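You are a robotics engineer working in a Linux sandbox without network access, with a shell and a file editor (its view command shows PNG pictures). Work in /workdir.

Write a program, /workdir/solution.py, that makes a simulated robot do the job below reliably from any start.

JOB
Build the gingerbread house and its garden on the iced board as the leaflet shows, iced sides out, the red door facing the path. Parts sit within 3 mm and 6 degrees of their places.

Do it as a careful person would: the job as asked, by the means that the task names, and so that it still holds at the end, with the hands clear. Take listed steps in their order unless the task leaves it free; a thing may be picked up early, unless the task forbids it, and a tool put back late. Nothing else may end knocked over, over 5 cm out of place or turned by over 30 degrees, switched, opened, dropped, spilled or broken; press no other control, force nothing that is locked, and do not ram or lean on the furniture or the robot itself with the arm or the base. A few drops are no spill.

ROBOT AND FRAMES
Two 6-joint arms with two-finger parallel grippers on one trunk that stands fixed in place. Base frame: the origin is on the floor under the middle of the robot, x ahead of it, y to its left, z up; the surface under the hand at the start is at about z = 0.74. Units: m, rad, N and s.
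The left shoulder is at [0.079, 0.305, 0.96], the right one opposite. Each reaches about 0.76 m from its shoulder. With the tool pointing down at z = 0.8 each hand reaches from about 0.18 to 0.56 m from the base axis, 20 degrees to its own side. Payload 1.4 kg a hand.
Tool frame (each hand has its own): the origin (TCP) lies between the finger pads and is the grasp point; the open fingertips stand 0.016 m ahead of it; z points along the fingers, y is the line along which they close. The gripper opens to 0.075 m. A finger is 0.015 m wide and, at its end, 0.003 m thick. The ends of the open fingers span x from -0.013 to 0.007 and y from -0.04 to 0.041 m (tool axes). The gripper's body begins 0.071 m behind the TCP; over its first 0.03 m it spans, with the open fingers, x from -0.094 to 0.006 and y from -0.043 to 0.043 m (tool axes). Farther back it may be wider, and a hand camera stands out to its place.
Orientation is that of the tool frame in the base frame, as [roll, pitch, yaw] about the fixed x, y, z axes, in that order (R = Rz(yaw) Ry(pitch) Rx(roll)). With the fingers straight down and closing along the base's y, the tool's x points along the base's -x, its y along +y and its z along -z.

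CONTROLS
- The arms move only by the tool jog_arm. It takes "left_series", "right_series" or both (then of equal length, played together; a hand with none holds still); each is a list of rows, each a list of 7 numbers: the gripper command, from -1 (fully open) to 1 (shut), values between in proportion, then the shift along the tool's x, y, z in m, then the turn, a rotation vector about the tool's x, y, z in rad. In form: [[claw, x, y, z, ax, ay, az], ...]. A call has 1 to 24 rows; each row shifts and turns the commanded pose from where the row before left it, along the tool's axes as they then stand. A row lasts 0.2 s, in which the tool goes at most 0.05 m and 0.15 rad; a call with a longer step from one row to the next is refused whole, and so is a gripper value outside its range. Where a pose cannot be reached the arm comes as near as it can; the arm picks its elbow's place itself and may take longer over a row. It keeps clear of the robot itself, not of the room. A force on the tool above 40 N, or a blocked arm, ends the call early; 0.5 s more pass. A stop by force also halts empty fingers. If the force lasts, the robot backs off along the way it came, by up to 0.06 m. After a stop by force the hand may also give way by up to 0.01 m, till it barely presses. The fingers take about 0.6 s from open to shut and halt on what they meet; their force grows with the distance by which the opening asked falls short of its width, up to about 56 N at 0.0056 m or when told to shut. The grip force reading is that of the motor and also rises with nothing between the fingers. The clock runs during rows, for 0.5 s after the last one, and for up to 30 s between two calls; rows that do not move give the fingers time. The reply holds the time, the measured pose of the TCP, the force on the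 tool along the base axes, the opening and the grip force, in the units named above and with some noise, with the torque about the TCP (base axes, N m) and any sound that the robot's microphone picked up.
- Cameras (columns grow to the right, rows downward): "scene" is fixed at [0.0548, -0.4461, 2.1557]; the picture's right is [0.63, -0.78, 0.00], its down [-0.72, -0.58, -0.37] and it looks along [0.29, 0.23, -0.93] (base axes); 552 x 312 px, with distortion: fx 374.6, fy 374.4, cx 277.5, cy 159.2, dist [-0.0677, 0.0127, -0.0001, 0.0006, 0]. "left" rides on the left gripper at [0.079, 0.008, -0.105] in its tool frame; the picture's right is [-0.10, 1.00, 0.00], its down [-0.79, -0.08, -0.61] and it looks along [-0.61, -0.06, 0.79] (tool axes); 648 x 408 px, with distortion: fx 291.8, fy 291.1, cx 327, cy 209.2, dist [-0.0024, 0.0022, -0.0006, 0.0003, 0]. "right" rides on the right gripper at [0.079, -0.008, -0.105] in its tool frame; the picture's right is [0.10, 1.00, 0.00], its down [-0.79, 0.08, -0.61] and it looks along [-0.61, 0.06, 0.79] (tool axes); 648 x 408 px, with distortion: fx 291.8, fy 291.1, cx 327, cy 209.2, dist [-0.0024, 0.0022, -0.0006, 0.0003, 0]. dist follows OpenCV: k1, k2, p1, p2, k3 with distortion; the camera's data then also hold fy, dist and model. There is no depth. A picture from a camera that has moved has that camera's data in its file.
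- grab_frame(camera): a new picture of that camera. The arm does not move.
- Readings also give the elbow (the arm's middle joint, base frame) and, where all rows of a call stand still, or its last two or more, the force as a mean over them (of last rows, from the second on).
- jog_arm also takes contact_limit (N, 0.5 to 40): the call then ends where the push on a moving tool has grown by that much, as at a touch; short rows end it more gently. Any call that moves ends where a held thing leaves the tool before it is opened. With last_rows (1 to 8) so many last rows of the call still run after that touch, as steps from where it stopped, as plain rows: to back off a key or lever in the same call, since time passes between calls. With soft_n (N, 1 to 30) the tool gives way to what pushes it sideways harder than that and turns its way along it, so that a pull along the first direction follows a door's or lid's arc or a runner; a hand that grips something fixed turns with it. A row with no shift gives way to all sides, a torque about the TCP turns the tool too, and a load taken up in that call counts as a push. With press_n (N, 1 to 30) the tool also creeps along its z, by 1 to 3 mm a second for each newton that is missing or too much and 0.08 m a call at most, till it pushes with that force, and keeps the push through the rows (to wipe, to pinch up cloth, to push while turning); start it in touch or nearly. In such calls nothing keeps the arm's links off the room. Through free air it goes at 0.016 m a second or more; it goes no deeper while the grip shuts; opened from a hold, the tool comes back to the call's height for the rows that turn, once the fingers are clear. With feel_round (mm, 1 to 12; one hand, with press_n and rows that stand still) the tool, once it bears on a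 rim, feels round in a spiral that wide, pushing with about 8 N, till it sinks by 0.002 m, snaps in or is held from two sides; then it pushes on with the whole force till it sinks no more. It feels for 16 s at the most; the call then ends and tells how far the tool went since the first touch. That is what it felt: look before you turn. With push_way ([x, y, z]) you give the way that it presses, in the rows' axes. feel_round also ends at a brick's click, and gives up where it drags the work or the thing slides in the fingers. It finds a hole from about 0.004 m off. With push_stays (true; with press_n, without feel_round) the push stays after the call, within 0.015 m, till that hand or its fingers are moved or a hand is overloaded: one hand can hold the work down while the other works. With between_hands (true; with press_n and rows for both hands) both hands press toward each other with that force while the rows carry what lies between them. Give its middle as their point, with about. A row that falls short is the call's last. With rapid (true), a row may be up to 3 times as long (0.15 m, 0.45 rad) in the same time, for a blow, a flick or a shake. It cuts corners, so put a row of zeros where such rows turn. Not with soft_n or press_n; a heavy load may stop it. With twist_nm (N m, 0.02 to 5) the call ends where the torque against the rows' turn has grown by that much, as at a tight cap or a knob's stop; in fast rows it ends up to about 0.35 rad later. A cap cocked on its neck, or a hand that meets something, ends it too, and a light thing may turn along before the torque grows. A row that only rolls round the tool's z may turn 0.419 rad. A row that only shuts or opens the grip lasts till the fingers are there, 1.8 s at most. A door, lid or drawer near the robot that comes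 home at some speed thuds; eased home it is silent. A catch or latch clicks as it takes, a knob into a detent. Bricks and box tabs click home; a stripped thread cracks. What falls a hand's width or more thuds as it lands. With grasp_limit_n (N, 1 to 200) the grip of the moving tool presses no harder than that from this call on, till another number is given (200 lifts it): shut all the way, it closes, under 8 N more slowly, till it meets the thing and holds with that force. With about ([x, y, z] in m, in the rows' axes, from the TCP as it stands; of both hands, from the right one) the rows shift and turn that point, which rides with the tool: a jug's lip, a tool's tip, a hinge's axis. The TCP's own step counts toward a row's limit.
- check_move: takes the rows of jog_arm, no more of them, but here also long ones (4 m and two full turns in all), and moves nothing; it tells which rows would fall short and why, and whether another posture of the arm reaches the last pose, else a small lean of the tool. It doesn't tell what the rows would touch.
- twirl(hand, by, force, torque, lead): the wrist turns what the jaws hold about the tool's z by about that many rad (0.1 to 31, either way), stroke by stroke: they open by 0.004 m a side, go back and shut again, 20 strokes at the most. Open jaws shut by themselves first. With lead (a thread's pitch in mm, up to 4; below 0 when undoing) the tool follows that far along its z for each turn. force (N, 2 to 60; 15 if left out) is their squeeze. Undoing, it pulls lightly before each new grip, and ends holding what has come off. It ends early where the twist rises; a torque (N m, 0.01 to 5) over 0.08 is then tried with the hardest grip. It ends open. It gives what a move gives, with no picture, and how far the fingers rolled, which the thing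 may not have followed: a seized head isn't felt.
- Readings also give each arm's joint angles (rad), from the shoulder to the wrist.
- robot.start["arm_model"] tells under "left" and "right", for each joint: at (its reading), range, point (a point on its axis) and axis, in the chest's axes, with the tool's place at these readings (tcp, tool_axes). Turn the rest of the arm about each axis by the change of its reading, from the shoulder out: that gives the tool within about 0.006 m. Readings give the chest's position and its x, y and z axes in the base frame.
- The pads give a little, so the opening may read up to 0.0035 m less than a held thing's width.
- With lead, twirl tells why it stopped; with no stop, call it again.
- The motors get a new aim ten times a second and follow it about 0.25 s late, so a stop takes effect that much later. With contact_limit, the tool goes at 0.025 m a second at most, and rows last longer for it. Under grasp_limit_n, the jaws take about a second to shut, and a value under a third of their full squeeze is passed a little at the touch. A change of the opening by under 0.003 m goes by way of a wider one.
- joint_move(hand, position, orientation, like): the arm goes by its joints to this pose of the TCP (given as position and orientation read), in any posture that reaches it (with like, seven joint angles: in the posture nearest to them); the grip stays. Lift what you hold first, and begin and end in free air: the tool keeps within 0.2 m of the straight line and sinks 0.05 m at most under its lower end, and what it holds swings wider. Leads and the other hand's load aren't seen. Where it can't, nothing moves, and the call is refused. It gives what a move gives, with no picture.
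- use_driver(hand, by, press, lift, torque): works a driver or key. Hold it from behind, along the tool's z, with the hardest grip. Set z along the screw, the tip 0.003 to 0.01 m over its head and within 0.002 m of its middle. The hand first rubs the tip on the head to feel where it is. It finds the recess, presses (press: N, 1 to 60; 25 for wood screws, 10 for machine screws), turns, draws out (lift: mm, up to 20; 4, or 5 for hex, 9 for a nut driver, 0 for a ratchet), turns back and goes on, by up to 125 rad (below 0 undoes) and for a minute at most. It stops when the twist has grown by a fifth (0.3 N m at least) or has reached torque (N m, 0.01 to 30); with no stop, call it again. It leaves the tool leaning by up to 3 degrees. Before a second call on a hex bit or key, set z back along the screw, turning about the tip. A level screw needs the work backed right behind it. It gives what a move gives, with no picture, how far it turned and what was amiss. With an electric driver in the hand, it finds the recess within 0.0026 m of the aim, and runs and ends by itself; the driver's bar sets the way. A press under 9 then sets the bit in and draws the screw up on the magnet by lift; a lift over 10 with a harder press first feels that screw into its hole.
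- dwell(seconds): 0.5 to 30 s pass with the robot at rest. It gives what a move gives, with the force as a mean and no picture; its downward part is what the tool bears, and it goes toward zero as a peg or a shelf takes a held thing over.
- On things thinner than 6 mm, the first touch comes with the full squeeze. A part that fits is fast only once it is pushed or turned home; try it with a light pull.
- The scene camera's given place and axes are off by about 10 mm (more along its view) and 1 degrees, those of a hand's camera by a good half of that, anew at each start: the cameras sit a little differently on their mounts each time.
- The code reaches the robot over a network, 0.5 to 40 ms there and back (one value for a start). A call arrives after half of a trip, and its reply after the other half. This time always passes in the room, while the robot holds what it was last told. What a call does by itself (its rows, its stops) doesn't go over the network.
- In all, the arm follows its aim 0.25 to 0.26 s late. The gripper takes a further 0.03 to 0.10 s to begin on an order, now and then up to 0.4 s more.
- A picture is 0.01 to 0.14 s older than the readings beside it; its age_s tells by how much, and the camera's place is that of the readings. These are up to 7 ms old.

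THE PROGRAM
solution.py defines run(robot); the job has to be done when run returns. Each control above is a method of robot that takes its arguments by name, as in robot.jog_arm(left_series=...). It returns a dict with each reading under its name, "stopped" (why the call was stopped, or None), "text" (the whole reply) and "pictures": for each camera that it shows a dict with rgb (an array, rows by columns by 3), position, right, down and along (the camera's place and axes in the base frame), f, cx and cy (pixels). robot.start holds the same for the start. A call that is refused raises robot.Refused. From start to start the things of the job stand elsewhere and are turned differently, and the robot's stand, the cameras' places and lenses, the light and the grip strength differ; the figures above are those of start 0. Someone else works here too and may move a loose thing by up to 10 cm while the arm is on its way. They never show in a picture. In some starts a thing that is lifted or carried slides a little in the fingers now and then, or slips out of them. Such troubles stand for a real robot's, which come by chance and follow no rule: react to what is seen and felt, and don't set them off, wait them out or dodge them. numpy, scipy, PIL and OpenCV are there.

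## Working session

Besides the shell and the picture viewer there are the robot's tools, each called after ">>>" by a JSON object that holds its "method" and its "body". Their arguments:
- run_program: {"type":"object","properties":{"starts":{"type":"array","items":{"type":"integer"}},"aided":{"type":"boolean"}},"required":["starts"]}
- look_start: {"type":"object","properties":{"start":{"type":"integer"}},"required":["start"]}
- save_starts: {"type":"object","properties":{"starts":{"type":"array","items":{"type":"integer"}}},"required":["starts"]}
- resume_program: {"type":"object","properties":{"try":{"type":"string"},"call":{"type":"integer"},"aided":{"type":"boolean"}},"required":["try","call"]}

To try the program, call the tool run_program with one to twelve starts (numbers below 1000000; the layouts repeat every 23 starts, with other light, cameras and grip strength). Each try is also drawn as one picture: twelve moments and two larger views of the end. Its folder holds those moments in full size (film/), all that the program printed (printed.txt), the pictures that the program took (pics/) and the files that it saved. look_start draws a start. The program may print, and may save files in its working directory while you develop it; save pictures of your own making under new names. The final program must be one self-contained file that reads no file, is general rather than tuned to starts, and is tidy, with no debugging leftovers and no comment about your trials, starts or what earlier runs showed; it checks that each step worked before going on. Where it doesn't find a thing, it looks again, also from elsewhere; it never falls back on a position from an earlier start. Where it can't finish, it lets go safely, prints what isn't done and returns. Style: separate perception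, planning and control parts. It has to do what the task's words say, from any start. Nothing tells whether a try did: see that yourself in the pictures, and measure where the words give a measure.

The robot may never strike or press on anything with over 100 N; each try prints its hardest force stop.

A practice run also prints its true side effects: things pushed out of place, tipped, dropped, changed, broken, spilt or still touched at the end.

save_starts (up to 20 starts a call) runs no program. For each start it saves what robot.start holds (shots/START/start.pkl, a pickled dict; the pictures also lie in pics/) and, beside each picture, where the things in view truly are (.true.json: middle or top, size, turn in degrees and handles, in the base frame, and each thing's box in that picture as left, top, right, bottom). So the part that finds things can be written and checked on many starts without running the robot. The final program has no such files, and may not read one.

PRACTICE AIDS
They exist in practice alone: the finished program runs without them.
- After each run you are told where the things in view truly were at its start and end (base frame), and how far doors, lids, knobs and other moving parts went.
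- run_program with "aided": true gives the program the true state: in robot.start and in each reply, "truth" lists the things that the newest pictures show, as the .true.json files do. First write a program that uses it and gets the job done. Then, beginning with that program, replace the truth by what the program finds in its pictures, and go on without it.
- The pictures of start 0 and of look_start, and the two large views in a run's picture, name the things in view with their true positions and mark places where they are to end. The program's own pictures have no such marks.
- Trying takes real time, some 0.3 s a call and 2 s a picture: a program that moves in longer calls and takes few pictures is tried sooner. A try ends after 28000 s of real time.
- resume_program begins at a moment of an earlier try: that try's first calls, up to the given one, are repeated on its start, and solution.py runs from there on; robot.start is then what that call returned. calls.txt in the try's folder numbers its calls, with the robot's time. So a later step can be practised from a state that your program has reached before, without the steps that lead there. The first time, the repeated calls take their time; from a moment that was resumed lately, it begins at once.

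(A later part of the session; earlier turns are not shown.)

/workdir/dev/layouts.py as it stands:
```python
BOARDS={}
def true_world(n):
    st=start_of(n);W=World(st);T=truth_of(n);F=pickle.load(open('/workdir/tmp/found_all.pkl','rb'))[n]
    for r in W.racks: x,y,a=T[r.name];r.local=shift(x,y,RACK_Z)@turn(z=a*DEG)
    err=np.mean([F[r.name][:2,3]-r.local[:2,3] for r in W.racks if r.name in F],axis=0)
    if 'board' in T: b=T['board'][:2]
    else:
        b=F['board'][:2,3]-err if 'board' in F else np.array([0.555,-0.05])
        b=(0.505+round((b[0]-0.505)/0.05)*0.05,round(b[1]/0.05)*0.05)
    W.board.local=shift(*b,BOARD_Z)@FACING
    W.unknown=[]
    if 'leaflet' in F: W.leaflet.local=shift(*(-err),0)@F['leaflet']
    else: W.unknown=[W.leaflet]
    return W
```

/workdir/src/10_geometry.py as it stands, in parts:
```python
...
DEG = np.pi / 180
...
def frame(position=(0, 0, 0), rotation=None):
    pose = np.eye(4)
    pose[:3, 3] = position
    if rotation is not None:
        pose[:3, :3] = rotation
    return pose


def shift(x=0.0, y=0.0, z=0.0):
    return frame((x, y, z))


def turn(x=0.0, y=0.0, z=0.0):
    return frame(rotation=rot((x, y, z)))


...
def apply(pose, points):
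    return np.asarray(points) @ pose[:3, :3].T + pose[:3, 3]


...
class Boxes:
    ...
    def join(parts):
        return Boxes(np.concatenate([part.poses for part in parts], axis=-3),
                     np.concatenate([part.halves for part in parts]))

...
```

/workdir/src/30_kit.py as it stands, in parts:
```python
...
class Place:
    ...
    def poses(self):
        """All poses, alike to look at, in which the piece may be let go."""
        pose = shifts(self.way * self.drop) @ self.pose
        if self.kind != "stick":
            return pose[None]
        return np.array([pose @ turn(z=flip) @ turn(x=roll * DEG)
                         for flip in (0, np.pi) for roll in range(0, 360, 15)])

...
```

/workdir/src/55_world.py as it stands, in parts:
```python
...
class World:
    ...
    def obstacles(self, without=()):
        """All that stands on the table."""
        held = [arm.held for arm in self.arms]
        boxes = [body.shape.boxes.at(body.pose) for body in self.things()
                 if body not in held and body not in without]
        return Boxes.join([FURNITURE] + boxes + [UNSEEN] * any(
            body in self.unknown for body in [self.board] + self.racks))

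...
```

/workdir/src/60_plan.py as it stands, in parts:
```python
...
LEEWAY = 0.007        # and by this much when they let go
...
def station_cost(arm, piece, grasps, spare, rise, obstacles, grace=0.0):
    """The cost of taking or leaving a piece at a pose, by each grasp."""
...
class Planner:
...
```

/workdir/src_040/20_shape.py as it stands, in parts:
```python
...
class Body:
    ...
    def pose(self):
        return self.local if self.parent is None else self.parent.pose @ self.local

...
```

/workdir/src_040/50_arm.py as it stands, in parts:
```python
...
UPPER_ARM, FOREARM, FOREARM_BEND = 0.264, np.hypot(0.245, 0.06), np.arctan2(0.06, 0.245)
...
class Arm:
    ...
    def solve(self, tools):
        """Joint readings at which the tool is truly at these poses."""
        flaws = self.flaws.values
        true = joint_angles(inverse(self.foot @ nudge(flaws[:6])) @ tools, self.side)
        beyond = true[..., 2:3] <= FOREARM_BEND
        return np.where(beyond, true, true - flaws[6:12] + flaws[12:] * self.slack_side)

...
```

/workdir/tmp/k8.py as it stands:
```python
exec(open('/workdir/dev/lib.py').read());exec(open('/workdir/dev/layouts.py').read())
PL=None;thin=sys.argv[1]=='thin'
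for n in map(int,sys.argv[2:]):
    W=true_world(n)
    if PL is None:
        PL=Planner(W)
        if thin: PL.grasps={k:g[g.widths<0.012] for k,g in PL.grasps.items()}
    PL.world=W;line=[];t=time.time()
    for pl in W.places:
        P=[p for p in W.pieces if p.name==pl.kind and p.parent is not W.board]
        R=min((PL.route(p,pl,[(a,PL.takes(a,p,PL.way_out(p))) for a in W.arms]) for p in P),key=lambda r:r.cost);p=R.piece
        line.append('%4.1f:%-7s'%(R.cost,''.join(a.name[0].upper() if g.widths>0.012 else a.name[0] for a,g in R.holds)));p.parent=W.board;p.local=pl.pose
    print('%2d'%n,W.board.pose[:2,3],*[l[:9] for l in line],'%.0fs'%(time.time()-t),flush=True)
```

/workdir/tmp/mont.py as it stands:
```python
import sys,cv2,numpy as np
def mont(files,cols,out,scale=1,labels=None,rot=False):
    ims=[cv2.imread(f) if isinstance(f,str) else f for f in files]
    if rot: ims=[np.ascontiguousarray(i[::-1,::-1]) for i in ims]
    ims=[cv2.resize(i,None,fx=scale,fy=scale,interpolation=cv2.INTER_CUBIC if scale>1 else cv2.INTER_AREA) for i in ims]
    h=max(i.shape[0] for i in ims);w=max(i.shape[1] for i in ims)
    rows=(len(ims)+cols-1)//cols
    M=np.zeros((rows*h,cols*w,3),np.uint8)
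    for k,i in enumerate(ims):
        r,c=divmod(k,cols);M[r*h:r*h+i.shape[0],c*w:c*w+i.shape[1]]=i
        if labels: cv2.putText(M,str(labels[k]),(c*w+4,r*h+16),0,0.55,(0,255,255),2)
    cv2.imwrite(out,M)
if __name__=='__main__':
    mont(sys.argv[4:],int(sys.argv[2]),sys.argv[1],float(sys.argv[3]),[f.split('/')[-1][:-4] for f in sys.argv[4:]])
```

```bash
cd /workdir; cat > tmp/k10.py <<'E'
exec(open('/workdir/dev/lib.py').read());exec(open('/workdir/dev/layouts.py').read())
PL=None
for n in (1,3,7,16,17,0):
    W=true_world(n)
    if PL is None:
        PL=Planner(W);G=PL.grasps['window gable'];G=G[G.widths<0.012]
    ob=W.obstacles();pl=W.places[0];print(n,W.board.pose[:2,3])
    for lean in (10,12,15,18):
        line=[]
        for a in W.arms:
            P=W.board.pose@shift(*pl.pose[:3,3])@turn(x=lean*DEG)@shift(z=0.0065)@frame(rotation=pl.pose[:3,:3])
            c=station_cost(a,P,G,LEEWAY,P[:3,2]*0.011,ob)
            i=(c+G.costs).argmin();q=a.solve(P@G.poses[i])
            if np.isfinite(c[i]): line.append('%s cost %.1f+%.1f bend %.2f yaw %.2f tilt %3.0f tip %s'%(a.name[0],c[i],G.costs[i],q[2]-FOREARM_BEND,abs(q[4]-np.pi/2),np.degrees(np.arccos(-G.poses[i,2,2])),np.round(apply(G.poses[i],(0,0,0.0145))[[0,2]]*1e3)))
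        print('   lean',lean,' | '.join(line))
E
python3 tmp/k10.py; python3 tmp/k8.py thin 0 2 3 5 7 8 9 11 16 21
```

```text
1 [ 0.555 -0.05 ]
   lean 10 l cost 0.6+0.3 bend 0.61 yaw 1.12 tilt  75 tip [ 2. 69.] | r cost 0.3+0.1 bend 0.53 yaw 0.99 tilt  60 tip [-12.  47.]
   lean 12 l cost 0.6+0.3 bend 0.68 yaw 1.11 tilt  75 tip [ 2. 69.] | r cost 0.2+0.1 bend 0.64 yaw 0.98 tilt  60 tip [-12.  47.]
   lean 15 l cost 0.3+0.3 bend 0.60 yaw 0.85 tilt  60 tip [ 2. 65.] | r cost 0.2+0.1 bend 0.78 yaw 0.97 tilt  60 tip [-12.  47.]
   lean 18 l cost 0.2+0.3 bend 0.74 yaw 0.83 tilt  60 tip [ 2. 65.] | r cost 0.2+0.1 bend 0.83 yaw 0.68 tilt  45 tip [-17.  37.]
3 [0.555 0.   ]
   lean 10 l cost 0.4+0.1 bend 0.46 yaw 0.94 tilt  60 tip [12. 47.] | r cost 0.4+0.1 bend 0.46 yaw 0.94 tilt  60 tip [-12.  47.]
   lean 12 l cost 0.3+0.1 bend 0.58 yaw 0.93 tilt  60 tip [12. 47.] | r cost 0.3+0.1 bend 0.58 yaw 0.93 tilt  60 tip [-12.  47.]
   lean 15 l cost 0.2+0.1 bend 0.73 yaw 0.92 tilt  60 tip [12. 47.] | r cost 0.2+0.1 bend 0.73 yaw 0.92 tilt  60 tip [-12.  47.]
   lean 18 l cost 0.2+0.1 bend 0.84 yaw 0.90 tilt  60 tip [12. 47.] | r cost 0.2+0.1 bend 0.84 yaw 0.90 tilt  60 tip [-12.  47.]
7 [0.555 0.05 ]
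   lean 10 l cost 0.3+0.1 bend 0.53 yaw 0.99 tilt  60 tip [12. 47.] | r cost 0.6+0.3 bend 0.61 yaw 1.12 tilt  75 tip [-2. 69.]
   lean 12 l cost 0.2+0.1 bend 0.64 yaw 0.98 tilt  60 tip [12. 47.] | r cost 0.5+0.3 bend 0.46 yaw 0.89 tilt  60 tip [-19.  51.]
   lean 15 l cost 0.2+0.1 bend 0.78 yaw 0.97 tilt  60 tip [12. 47.] | r cost 0.3+0.1 bend 0.59 yaw 0.86 tilt  60 tip [-12.  47.]
   lean 18 l cost 0.2+0.1 bend 0.90 yaw 0.96 tilt  60 tip [12. 47.] | r cost 0.2+0.1 bend 0.72 yaw 0.85 tilt  60 tip [-12.  47.]
16 [ 0.555 -0.15 ]
   lean 10 r cost 1.3+0.1 bend 0.42 yaw 0.77 tilt  45 tip [-17.  37.]
   lean 12 l cost 1.3+5.7 bend 0.36 yaw 1.04 tilt  75 tip [49. 45.] | r cost 0.3+0.1 bend 0.57 yaw 0.77 tilt  45 tip [-17.  37.]
   lean 15 l cost 0.7+0.8 bend 0.40 yaw 0.98 tilt  75 tip [17. 73.] | r cost 0.2+0.1 bend 0.74 yaw 0.77 tilt  45 tip [-17.  37.]
   lean 18 l cost 0.4+0.3 bend 0.47 yaw 0.96 tilt  75 tip [17. 59.] | r cost 0.1+0.1 bend 0.88 yaw 0.76 tilt  45 tip [-17.  37.]
17 [ 0.555 -0.1  ]
   lean 10 l cost 1.2+0.4 bend 0.37 yaw 1.05 tilt  75 tip [-0. 76.] | r cost 0.6+0.1 bend 0.43 yaw 0.75 tilt  45 tip [-17.  37.]
   lean 12 l cost 0.6+0.4 bend 0.48 yaw 1.04 tilt  75 tip [-0. 76.] | r cost 0.3+0.1 bend 0.62 yaw 1.02 tilt  60 tip [-12.  47.]
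   lean 15 l cost 0.5+0.4 bend 0.61 yaw 1.02 tilt  75 tip [-0. 76.] | r cost 0.2+0.1 bend 0.74 yaw 0.73 tilt  45 tip [-17.  37.]
   lean 18 l cost 0.4+0.2 bend 0.52 yaw 0.78 tilt  60 tip [ 7. 60.] | r cost 0.2+0.1 bend 0.88 yaw 0.72 tilt  45 tip [-17.  37.]
0 [ 0.505 -0.15 ]
   lean 10 l cost 0.6+0.2 bend 0.43 yaw 0.75 tilt  60 tip [ 7. 60.] | r cost 0.1+0.1 bend 0.98 yaw 0.77 tilt  45 tip [-17.  37.]
   lean 12 l cost 0.4+0.2 bend 0.54 yaw 0.74 tilt  60 tip [ 7. 60.] | r cost 0.1+0.1 bend 1.06 yaw 0.77 tilt  45 tip [-17.  37.]
   lean 15 l cost 0.3+0.2 bend 0.67 yaw 0.71 tilt  60 tip [ 7. 60.] | r cost 0.1+0.1 bend 1.16 yaw 0.76 tilt  45 tip [-17.  37.]
   lean 18 l cost 0.3+0.2 bend 0.78 yaw 0.69 tilt  60 tip [ 7. 60.] | r cost 0.1+0.1 bend 1.26 yaw 0.76 tilt  45 tip [-17.  37.]
 0 [ 0.505 -0.15 ] 11.4:rlr   inf:      6.9:r    12.8:lr    2.4:r     7.4:lr    2.2:r     1.6:r     0.7:r     0.4:r     0.2:r     1.6:r     1.5:r    5s
 2 [ 0.505 -0.1  ]  9.9:lr    0.6:l     8.9:lr   12.5:lr    5.8:lr    5.9:l     2.7:r     2.8:r     2.9:r     0.5:r     0.3:r     1.7:r     1.6:r    6s
 3 [0.555 0.   ]  inf:      9.7:lrl   7.0:l    12.6:lr    2.0:r     7.1:lr   14.8:rl   12.3:rlr  10.7:rlr  12.9:rlr  10.0:rlr   3.3:r     2.4:r    25s
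 5 [0.505 0.   ] 10.5:lrl   0.6:l     4.6:l     7.0:l     5.8:lr    9.4:lr    6.4:r    12.2:rlr   2.4:r     0.8:r     0.4:r     2.1:r     1.7:r    8s
 7 [0.555 0.05 ]  inf:      9.7:lrl   3.3:l    12.6:lr    2.1:l     6.9:lr    9.5:rl   12.2:rlr  10.2:rlr   0.2:l     0.8:r     2.0:l     2.6:r    20s
 8 [0.505 0.   ]  5.7:lr    1.0:l     2.9:l     7.1:l     6.7:lr    7.7:lr    4.1:r    12.2:rlr   2.2:r     0.8:l     0.5:r     2.1:l     1.9:r    6s
 9 [0.505 0.   ]  inf:      inf:      3.0:l     7.1:l     inf:      inf:      4.1:r    12.2:rlr  10.5:rlr   1.0:r     0.5:r     2.1:l     2.0:r    5s
11 [0.505 0.05 ]  6.1:lr    9.8:lrl   2.8:l     3.4:l     1.3:l     7.0:lr    9.2:rl   12.2:rlr  10.3:rlr   3.5:l     0.7:r     2.1:l     1.8:r    18s
16 [ 0.555 -0.15 ]  inf:      1.3:r     3.1:r    12.8:lr    0.7:r     7.3:lr    3.8:r     3.3:r    10.1:rlr   0.9:r     0.7:r     1.8:r     1.7:r    4s
21 [ 0.505 -0.05 ]  2.0:l     1.4:r     3.4:r    12.7:lr    0.7:r     7.4:lr    3.8:r    12.2:rlr   0.7:r     0.7:r     0.5:r     2.1:r     1.7:r    5s
```

```bash
cd /workdir; cat dev/path.py; grep -n "no free" -B12 runs/041_start44/notes.txt | head -40 | cut -c1-220; grep -n "no free" -B8 runs/041_start45/notes.txt | head -50 | cut -c1-220
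```

```text
"""path.py RUN statecall call : commanded rows of a call, with the gap to the things"""
exec(open('/workdir/dev/replay.py').read())
R=Replay(sys.argv[1]);R.at(int(sys.argv[2]));W=R.W;c=int(sys.argv[3])
n,kw,k=R.L['log'][c-1];arm=W.arms['right_series' in kw];rows=kw[arm.name+'_series']
pose=R.B.drives[arm].command;print('joints',np.round(arm.joints,2))
for r in rows:
    pose=pose@nudge(np.array(r[1:]));q=arm.read_joints(pose);b=arm.boxes(q)
    g=[(round(float(b.gap(t.shape.boxes.at(t.pose)))*1e3),t.name) for t in W.things() if t is not arm.held]
    print(np.round(arm.frames(q)[-1][:3,3]*1e3).astype(int),np.round(q,2),min(g))
print(k['text'][:700])
58- > adjust ridge
59- > adjust ridge
60- > take 3.6 r(w8 6,60 z+0+0-10 y+0+10+0 c0.4)
61- > insert 1.1 
62- s435(3.6 -0.9 15.1) p436(2.9 -0.8 10.3)F7 p438(0.6 0.5 4.3)F1 p439(0.6 1.0 -2.0)F6 s441(0.2 -0.2 -1.1) placed445(-1.2 -0.0 -0.8)
63-== call 445 t=708 real=650 left cane
64- > take 0.9 r(w8 8,60 z-7+0-7 y+0+10+0 c0.3)
65- > insert 0.4 
66- s466(0.8 -1.0 19.8) p467(0.4 -0.2 4.4)F1 p468(-0.0 -0.1 -0.4)F2 s470(0.2 -0.1 -0.3) placed474(0.8 0.2 -0.4)
67-== call 474 t=750 real=690 right cane
68- > take 0.6 r(w7 0,55 z-3+0-10 y+0-10+0 c0.3)
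69- > insert 0.3 
70:Trying again: no free way for the right arm.
71- > insert 0.3 
72:Trying again: no free way for the right arm.
73- > insert 0.3 
74:Trying again: no free way for the right arm.
75- > insert 0.3 
76:Trying again: no free way for the right arm.
77- > insert 0.3 
78:Trying again: no free way for the right arm.
79- > insert 0.3 
80:Trying again: no free way for the right arm.
81- > insert 0.3 
82:Trying again: no free way for the right arm.
83- > insert 0.3 
84:Trying again: no free way for the right arm.
1-REJ   fit3 R 0s: leaflet 134/0.43 | leaflet 22.3/103
2-REJ   fit4 R 0s: leaflet 151/0.30 | scene camera 0.7/2, leaflet 14.7/82
3-REJ   fit5 R 0s: leaflet 142/0.35 | leaflet 35.1/87
4- > locate board
5- > locate garden rack
6- > locate board
7- > locate panel rack
8- > take 6.2 l(w7 34,33 z-3+0-10 y+0+10+0 c1.1) r(w7 -19,67 z+9+0-5 y+0-10+0 c0.6)
9:Trying again: no free way for the left arm.
--
57-   TRACK FAILED    fit123 N 439r 440l: cane 59/0.36, board 1337/0.91, door gable 493/0.91, window gable 45/0.91, roof 1097/0.91, roof 1651/0.93, wall 110/0.60, wall 37/0.76, cane 245/0.68, stick 529/0.73 | right hand 
58-Trying again: the cane cannot be made out in the fingers.
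59- > insert 0.4 
60-   SLID fit124 [ 1  0 -1 -9 72  3]
61- s447(-0.6 1.4 18.8) p448(-2.7 2.3 11.2)F4 p450(0.4 0.9 4.5)F2 p451(0.2 1.3 -0.2)F4 s453(-0.1 0.7 -0.7) placed457(1.5 0.5 -0.2)
62-== call 457 t=710 real=660 right cane
63- > take 0.6 r(w7 0,55 z-3+0-10 y+0-10+0 c0.4)
64- > insert 0.1 
65:Trying again: no free way for the right arm.
66- > insert 0.1 
67:Trying again: no free way for the right arm.
68- > insert 0.1 
69:Trying again: no free way for the right arm.
70- > insert 0.1 
71:Trying again: no free way for the right arm.
72- > insert 0.1 
73:Trying again: no free way for the right arm.
74- > insert 0.1 
75:Trying again: no free way for the right arm.
76- > insert 0.1 
77:Trying again: no free way for the right arm.
78- > insert 0.1 
79:Trying again: no free way for the right arm.
```

```bash
cd /workdir; cat src/40_vision.py | sed -n 1,330p
```

```text
# ============================================================================
# Perception: draw the model, and move it until its edges meet the picture's
# ============================================================================

NEAR = 0.01
HIDDEN = list(PAINT).index("hidden")
TABLE = list(PAINT).index("table")
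COLOURS = np.array(list(PAINT.values()), np.float32)


def spread(counts):
    """For runs of the given lengths: each item's run, and its place in it."""
    run = np.repeat(np.arange(len(counts)), counts)
    return run, np.arange(len(run)) - (np.cumsum(counts) - counts)[run]


def clip_near(starts, ends, owners):
    """Cut the faces' edges off at the camera's near plane."""
    keep = (starts[:, 2] > NEAR) | (ends[:, 2] > NEAR)
    starts, ends, owners = starts[keep], ends[keep], owners[keep]
    swap = (starts[:, 2] <= NEAR)[:, None]
    starts, ends = np.where(swap, ends, starts), np.where(swap, starts, ends)
    cut = np.flatnonzero(ends[:, 2] <= NEAR)
    if len(cut) == 0:
        return starts, ends, owners
    a, b = starts[cut], ends[cut]
    ends[cut] = a + (b - a) * ((NEAR - a[:, 2]) / (b[:, 2] - a[:, 2]))[:, None]
    anchor = np.zeros((owners.max() + 1, 3))
    anchor[owners[cut]] = ends[cut]
    return np.r_[starts, ends[cut]], np.r_[ends, anchor[owners[cut]]], np.r_[owners, owners[cut]]


def rasterise(starts, ends, owners, planes, lens, size):
    """Index of the nearest face at each pixel; face 0 is the backdrop."""
    width, height = size
    starts, ends, owners = clip_near(starts, ends, owners)
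    a, b = (p[:, :2] / p[:, 2:] * lens[:2] + lens[2:] for p in (starts, ends))
    top = np.clip(np.ceil(np.minimum(a[:, 1], b[:, 1])), 0, height).astype(int)
    bottom = np.clip(np.ceil(np.maximum(a[:, 1], b[:, 1])), 0, height).astype(int)
    edge, step = spread(bottom - top)
    row, a, b = top[edge] + step, a[edge], b[edge]
    cross = a[:, 0] + (row - a[:, 1]) / (b[:, 1] - a[:, 1]) * (b[:, 0] - a[:, 0])
    column = np.clip(np.ceil(cross), 0, width).astype(np.int64)
    order = np.sort((owners[edge].astype(np.int64) << 24) | (row << 12) | column)
    face, row, left = order[::2] >> 24, (order[::2] >> 12) & 4095, order[::2] & 4095
    length = (order[1::2] & 4095) - left
    plane = planes[face]
    nearness = (plane[:, 0] * (left - lens[2]) / lens[0]
                + plane[:, 1] * (row - lens[3]) / lens[1] + plane[:, 2])
    first = ((np.clip(nearness, 0, 200) * 2 ** 30).astype(np.int64) << 16) | face
    slope = (np.clip(plane[:, 0] / lens[0], -200, 200) * 2 ** 30).astype(np.int64) << 16
    before = np.cumsum(length) - length
    count = np.arange(length.sum())
    keys = np.repeat(first - slope * before, length) + np.repeat(slope, length) * count
    buffer = np.zeros(width * height, np.int64)
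    np.maximum.at(buffer, np.repeat(row * width + left - before, length) + count, keys)
    return (buffer & 65535).astype(np.int32).reshape(height, width)


def scaled_lens(lens, scale):
    return np.r_[lens[:2] * scale, (lens[2:] + 0.5) * scale - 0.5]


class Drawing:
    """The bodies as a camera would see them, drawn at twice the resolution."""

    def __init__(self, view, shrink):
        to_camera = inverse(view.camera.pose)
        self.lens = scaled_lens(view.lens, 1 / shrink)
        self.size = (view.size[0] // shrink, view.size[1] // shrink)
        up = to_camera[:3, 2]
        planes = [[up / (up @ apply(to_camera, (0, 0, TABLE_Z)))]]
        paints, bodies, rises = [[TABLE]], [[-1]], [[1.0]]
        starts, ends, owners, total = [], [], [], 1
        for index, body in enumerate(view.bodies):
            shape, pose = body.shape, to_camera @ body.pose
            normals = shape.normals @ pose[:3, :3].T
            reach = np.sum(normals * apply(pose, shape.centres), axis=1)
            shown = (reach < -1e-5)[shape.owners]
            starts.append(apply(pose, shape.starts[shown]))
            ends.append(apply(pose, shape.ends[shown]))
            owners.append(shape.owners[shown] + total)
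            planes.append(normals / np.minimum(reach, -1e-5)[:, None])
            paints.append(shape.paints)
            bodies.append(np.full(len(reach), index))
            rises.append(normals @ up)
            total += len(reach)
        self.planes, self.paints, self.bodies, self.rises = map(
            np.concatenate, (planes, paints, bodies, rises))
        self.faces = rasterise(
            *map(np.concatenate, (starts, ends, owners)), self.planes,
            scaled_lens(self.lens, 2), (2 * self.size[0], 2 * self.size[1]))

    def paint(self, photo, learn):
        """Colour the faces; with learn, as their insides look in the photo."""
        light = np.interp(self.rises, (-1, 0, 1), (0.35, 0.62, 1.0))
        colours = COLOURS[self.paints] * light[:, None]
        if learn:
            faces = self.faces.astype(np.float32)
            kernel = np.ones((7, 7), np.uint8)
            inside = (cv2.erode(faces, kernel) == cv2.dilate(faces, kernel))[::2, ::2]
            face, seen = self.faces[::2, ::2][inside], photo[inside]
            area = np.bincount(face, minlength=len(colours))[:, None]
            sums = np.stack([np.bincount(face, seen[:, c], len(colours)) for c in range(3)], 1)
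            weight = np.sqrt(area) * (self.paints != HIDDEN)[:, None]
            gain = (((sums / np.maximum(area, 1) * weight).sum(axis=0) + 1)
                    / ((colours * weight).sum(axis=0) + 1))
            self.gain = np.clip(gain, 0.5, 1.6)
            colours = colours * self.gain
            trust = np.where(np.abs(sums - area * colours).max(axis=1, keepdims=True)
                             < 90 * area, 1.0, 0.0)
            colours = (sums * trust + 4 * colours) / (area * trust + 4)
        picture = colours.astype(np.float32)[self.faces]
        return cv2.resize(picture, self.size, interpolation=cv2.INTER_AREA)

    def rays(self):
        """Each pixel's line of sight, and the inverse depth of what it meets."""
        grid = np.stack(np.meshgrid(*map(np.arange, self.size)), axis=-1) - 0.25
        rays = np.dstack([(grid - self.lens[2:]) / self.lens[:2], np.ones(grid.shape[:2])])
        return rays, np.sum(rays * self.planes[self.faces[::2, ::2]], axis=2)

    def nearest_face(self, pixels, normals):
        """The face in front at each edge pixel, and its point in the camera's axes."""
        rays = np.c_[(pixels - self.lens[2:]) / self.lens[:2], np.ones(len(pixels))]
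        best, face = np.full(len(pixels), 0.2), np.zeros(len(pixels), int)
        for side in (-1.0, 0.0, 1.0):
            fine = np.rint((pixels + side * normals) * 2 + 0.5).astype(int)
            here = self.faces[fine[:, 1], fine[:, 0]]
            nearness = np.sum(self.planes[here] * (rays + np.c_[
                side * normals / self.lens[:2], np.zeros(len(pixels))]), axis=1)
            closer = (nearness > best) & (here > 0)
            best, face = np.where(closer, nearness, best), np.where(closer, here, face)
        return face, rays / best[:, None]


class View:
    """A picture freed of distortion, with its camera and the bodies it may show."""

    def __init__(self, picture, camera, bodies):
        self.camera, self.bodies = camera, list(bodies)
        self.lens = np.array([picture["f"], picture.get("fy", picture["f"]),
                              picture["cx"], picture["cy"]], float)
        fx, fy, cx, cy = self.lens
        matrix = np.array([[fx, 0, cx], [0, fy, cy], [0, 0, 1]])
        rgb = np.asarray(picture["rgb"], np.float32)
        self.size = (rgb.shape[1], rgb.shape[0])
        maps = cv2.initUndistortRectifyMap(
            matrix, np.asarray(picture.get("dist", np.zeros(5)), float), None, matrix,
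            self.size, cv2.CV_32FC1)
        self.photo = cv2.remap(rgb, *maps, cv2.INTER_CUBIC, borderMode=cv2.BORDER_REPLICATE)

    def but(self, **changes):
        view = copy.copy(self)
        vars(view).update(changes)
        return view

    def shrunk(self, shrink):
        size = (self.size[0] // shrink, self.size[1] // shrink)
        return cv2.resize(self.photo[:size[1] * shrink, :size[0] * shrink], size,
                          interpolation=cv2.INTER_AREA)

    def project(self, points):
        seen = apply(inverse(self.camera.pose), points)
        return seen[..., :2] / np.maximum(seen[..., 2:], NEAR) * self.lens[:2] + self.lens[2:]


def edge_pixels(picture, allowed):
    """Ridge pixels of the colour gradient, thinned out, with their normals."""
    gx, gy = (cv2.Sobel(picture, cv2.CV_32F, dx, 1 - dx, scale=0.125) for dx in (1, 0))
    xx, xy, yy = (cv2.transform(g, np.ones((1, 3))) for g in (gx * gx, gx * gy, gy * gy))
    strength = np.sqrt(xx + yy)
    rows, columns = np.nonzero((strength > 7) & allowed)
    xx, xy, yy = (cv2.blur(g, (3, 3))[rows, columns] for g in (xx, xy, yy))
    angle = 0.5 * np.arctan2(2 * xy, xx - yy)
    normals = np.c_[np.cos(angle), np.sin(angle)]
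    dx, dy = np.rint(normals).astype(int).T
    here = strength[rows, columns]
    keep = ((here >= strength[rows + dy, columns + dx]) & (here > strength[rows - dy, columns - dx])
            & (np.hypot(xx - yy, 2 * xy) > 0.6 * (xx + yy)))
    rows, columns, normals = rows[keep], columns[keep], normals[keep]
    pick = np.unique((rows // 3) * 1000 + columns // 3, return_index=True)[1]
    return np.c_[columns[pick], rows[pick]].astype(float), normals[pick]


def unshaded(picture):
    """Shadows change brightness but not hue, so brightness is made to count less."""
    return cv2.transform(np.log(np.maximum(picture, 0) + 30), 260 * (np.eye(3) - 0.2))


def slopes(picture, pixels, normals, reach):
    """Colour gradient along each normal, in steps of half a pixel."""
    along = np.arange(-2 * reach - 1, 2 * reach + 2) / 2
    total = 0
    for side in (-0.8, 0.8):
        base = pixels + side * normals[:, ::-1] * (1, -1)
        grid = (base[:, None] + along[None, :, None] * normals[:, None]).astype(np.float32)
        total = total + cv2.remap(picture, grid, None, cv2.INTER_LINEAR,
                                  borderMode=cv2.BORDER_REPLICATE)
    return (total[:, 2:] - total[:, :-2]) / 2


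class Edges:
    """Model edges in one view, each with its likeness to the photo along its normal."""

    WINDOW = 3

    def __init__(self, view, wanted, shrink, reach=0, learn=False):
        drawing, photo = Drawing(view, shrink), view.shrunk(shrink) if reach else None
        model = cv2.GaussianBlur(drawing.paint(photo, learn), (0, 0), 0.9)
        is_wanted = np.array([body in wanted for body in view.bodies] + [False])
        coarse = drawing.faces[::2, ::2]
        allowed = cv2.dilate(is_wanted[drawing.bodies][coarse].astype(np.uint8), np.ones((3, 3))) > 0
        allowed &= cv2.dilate((drawing.paints == HIDDEN)[coarse].astype(np.uint8), np.ones((7, 7))) == 0
        allowed[:4], allowed[-4:], allowed[:, :4], allowed[:, -4:] = False, False, False, False
        pixels, normals = edge_pixels(model, allowed)
        face, points = drawing.nearest_face(pixels, normals)
        keep = is_wanted[drawing.bodies[face]]
        self.view, self.shrink, self.reach, self.lens = view, shrink, reach, drawing.lens
        self.pixels, self.normals, self.points = pixels[keep], normals[keep], points[keep]
        self.bodies = drawing.bodies[face[keep]]
        self.likeness = np.zeros((0, 4 * reach + 1))
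        if len(self.pixels) and reach:
            self.likeness = self.compare(unshaded(model), unshaded(cv2.GaussianBlur(photo, (0, 0), 0.6)))

    def compare(self, model, photo):
        pattern = slopes(model, self.pixels, self.normals, self.WINDOW)
        seen = slopes(photo, self.pixels, self.normals, self.WINDOW + self.reach)
        taper = np.hanning(pattern.shape[1] + 4)[2:-2].astype(np.float32)
        windows = np.lib.stride_tricks.sliding_window_view
        product = np.einsum("nsck,nkc->ns", windows(seen, len(taper), axis=1),
                            pattern * taper[:, None])
        own = (np.sum(pattern ** 2, axis=2) @ taper)[:, None]
        other = windows(np.sum(seen ** 2, axis=2), len(taper), axis=1) @ taper
        return product / np.sqrt(own * (other + 0.06 * own + 20) + 1e-6)

    def pull(self, pose):
        """Shift of each edge along its normal, if it were nudged along with this frame."""
        x, y, z = self.points.T
        nx, ny = (self.normals * self.lens[:2]).T
        to_frame = inverse(pose) @ self.view.camera.pose
        force = np.c_[nx / z, ny / z, -(nx * x + ny * y) / z ** 2] @ to_frame[:3, :3].T
        return np.c_[force, np.cross(apply(to_frame, self.points), force)]

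    def jacobian(self, free):
        """Shift of each edge along its normal for a nudge of each free body."""
        columns = []
        for body in free:
            carried = np.array([other.rides_on(body) for other in self.view.bodies], float)
            sign = carried[self.bodies] - self.view.camera.rides_on(body)
            columns.append(self.pull(body.pose) * sign[:, None])
        return np.hstack(columns)

    def information(self, bodies, pose):
        """What the edges of these bodies tell about a nudge of them all."""
        rows = (self.pull(pose) * np.sqrt(self.worth())[:, None])[self.of(bodies)]
        return rows.T @ rows

    def of(self, bodies):
        return np.array([body in bodies for body in self.view.bodies])[self.bodies]

    def worth(self):
        """Each edge's weight; the many edges of one body share their errors."""
        return 2.0 / (1 + np.bincount(self.bodies)[self.bodies] / 40)

    def found(self):
        middle = 2 * self.reach
        return self.likeness[:, middle - 2:middle + 3].max(axis=1) > 0.7


class Belief:
    """The joint uncertainty of all that is estimated; each thing holds its own mean."""

    def __init__(self):
        self.slots = {}
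        self.covariance = np.zeros((0, 0))

    def rows(self, things):
        return np.concatenate([self.slots[thing] for thing in things])

    def about(self, things):
        rows = self.rows(things)
        return self.covariance[np.ix_(rows, rows)]

    def doubt(self, thing, sigma, pivot=None):
        """Forget what was learnt of a thing and give it this uncertainty."""
        if thing not in self.slots:
            self.slots[thing] = len(self.covariance) + np.arange(len(sigma))
            self.covariance = np.pad(self.covariance, (0, len(sigma)))
        self.covariance[self.slots[thing]] = self.covariance[:, self.slots[thing]] = 0
        self.loosen(thing, sigma, pivot)

    def loosen(self, thing, sigma, pivot=None):
        """Add uncertainty, in the thing's own axes or in those of a pivot's pose."""
        rows, root = self.slots[thing], np.diag(sigma)
        if pivot is not None:
            local = inverse(thing.pose) @ pivot
            axes = local[:3, :3]
            root = np.block([[axes, np.cross(local[:3, 3], axes.T).T], [0 * axes, axes]]) @ root
        self.covariance[np.ix_(rows, rows)] += root @ root.T

    def predict(self, thing, sources, gain, noise):
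        """The thing's error becomes gain times its sources' errors, plus noise."""
        rows, origin = self.slots[thing], self.rows(sources)
        self.covariance[rows] = gain @ self.covariance[origin]
        self.covariance[:, rows] = self.covariance[:, origin] @ gain.T
        self.covariance[np.ix_(rows, rows)] += noise

    def update(self, things, step, covariance):
        """Some things were measured; all that is tied to them follows."""
        before = self.about(things)
        gain = np.linalg.solve(before, self.covariance[self.rows(things)]).T
        after = self.covariance - gain @ (before - covariance) @ gain.T
        self.covariance = (after + after.T) / 2
        for thing, rows in self.slots.items():
            thing.move(gain[rows] @ step)


def best_guess(merit, jacobian, centre, covariance, reach):
    """Among draws from the prior, the nudge that puts most edges on their like."""
    rng = np.random.default_rng(0)
    root = np.linalg.cholesky(covariance)
    root = root @ np.linalg.svd(jacobian @ root, full_matrices=False)[2][:7].T
    soft = cv2.GaussianBlur(cv2.dilate(merit.astype(np.float32), np.ones((1, 3))), (9, 1), 1.6)
    soft = np.pad(soft - 0.7 * soft.mean(axis=1, keepdims=True), ((0, 0), (1, 1)))
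    rows = np.arange(len(merit))[:, None]
    best = np.zeros(root.shape[1])
    for scale in (1.0, 1.0, 1.0, 0.5, 0.3, 0.15):
        draws = best + scale * rng.standard_normal((300, len(best)))
        draws[0] = best
```

```bash
cd /workdir; wc -l src/*.py dev/*.py; ls runs | tail -5; nproc
```

```text
   158 src/10_geometry.py
   203 src/20_shape.py
   308 src/30_kit.py
   597 src/40_vision.py
   198 src/50_arm.py
   206 src/55_world.py
   256 src/60_plan.py
   145 src/62_paths.py
   127 src/70_motion.py
   471 src/80_task.py
    89 dev/base.py
    30 dev/bot.py
    13 dev/build.py
    83 dev/eng.py
    27 dev/err.py
    25 dev/ex1.py
    52 dev/ex2.py
    70 dev/ex3.py
    14 dev/ex4.py
     9 dev/fit.py
     8 dev/grip.py
   135 dev/hooks.py
    21 dev/joints.py
    33 dev/kit0.py
    99 dev/kit1.py
    14 dev/layouts.py
    24 dev/lib.py
    19 dev/moves.py
    10 dev/path.py
    24 dev/pic.py
    19 dev/plot.py
    46 dev/replay.py
     4 dev/sub.py
     8 dev/truth.py
    12 dev/view.py
     5 dev/x1.py
    24 dev/x2.py
    24 dev/x3.py
     7 dev/x4.py
    24 dev/x5.py
    26 dev/x6.py
    32 dev/x7.py
  3699 total
046_start50
047_start25
047_start34
047_start44
047_start45
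2
```

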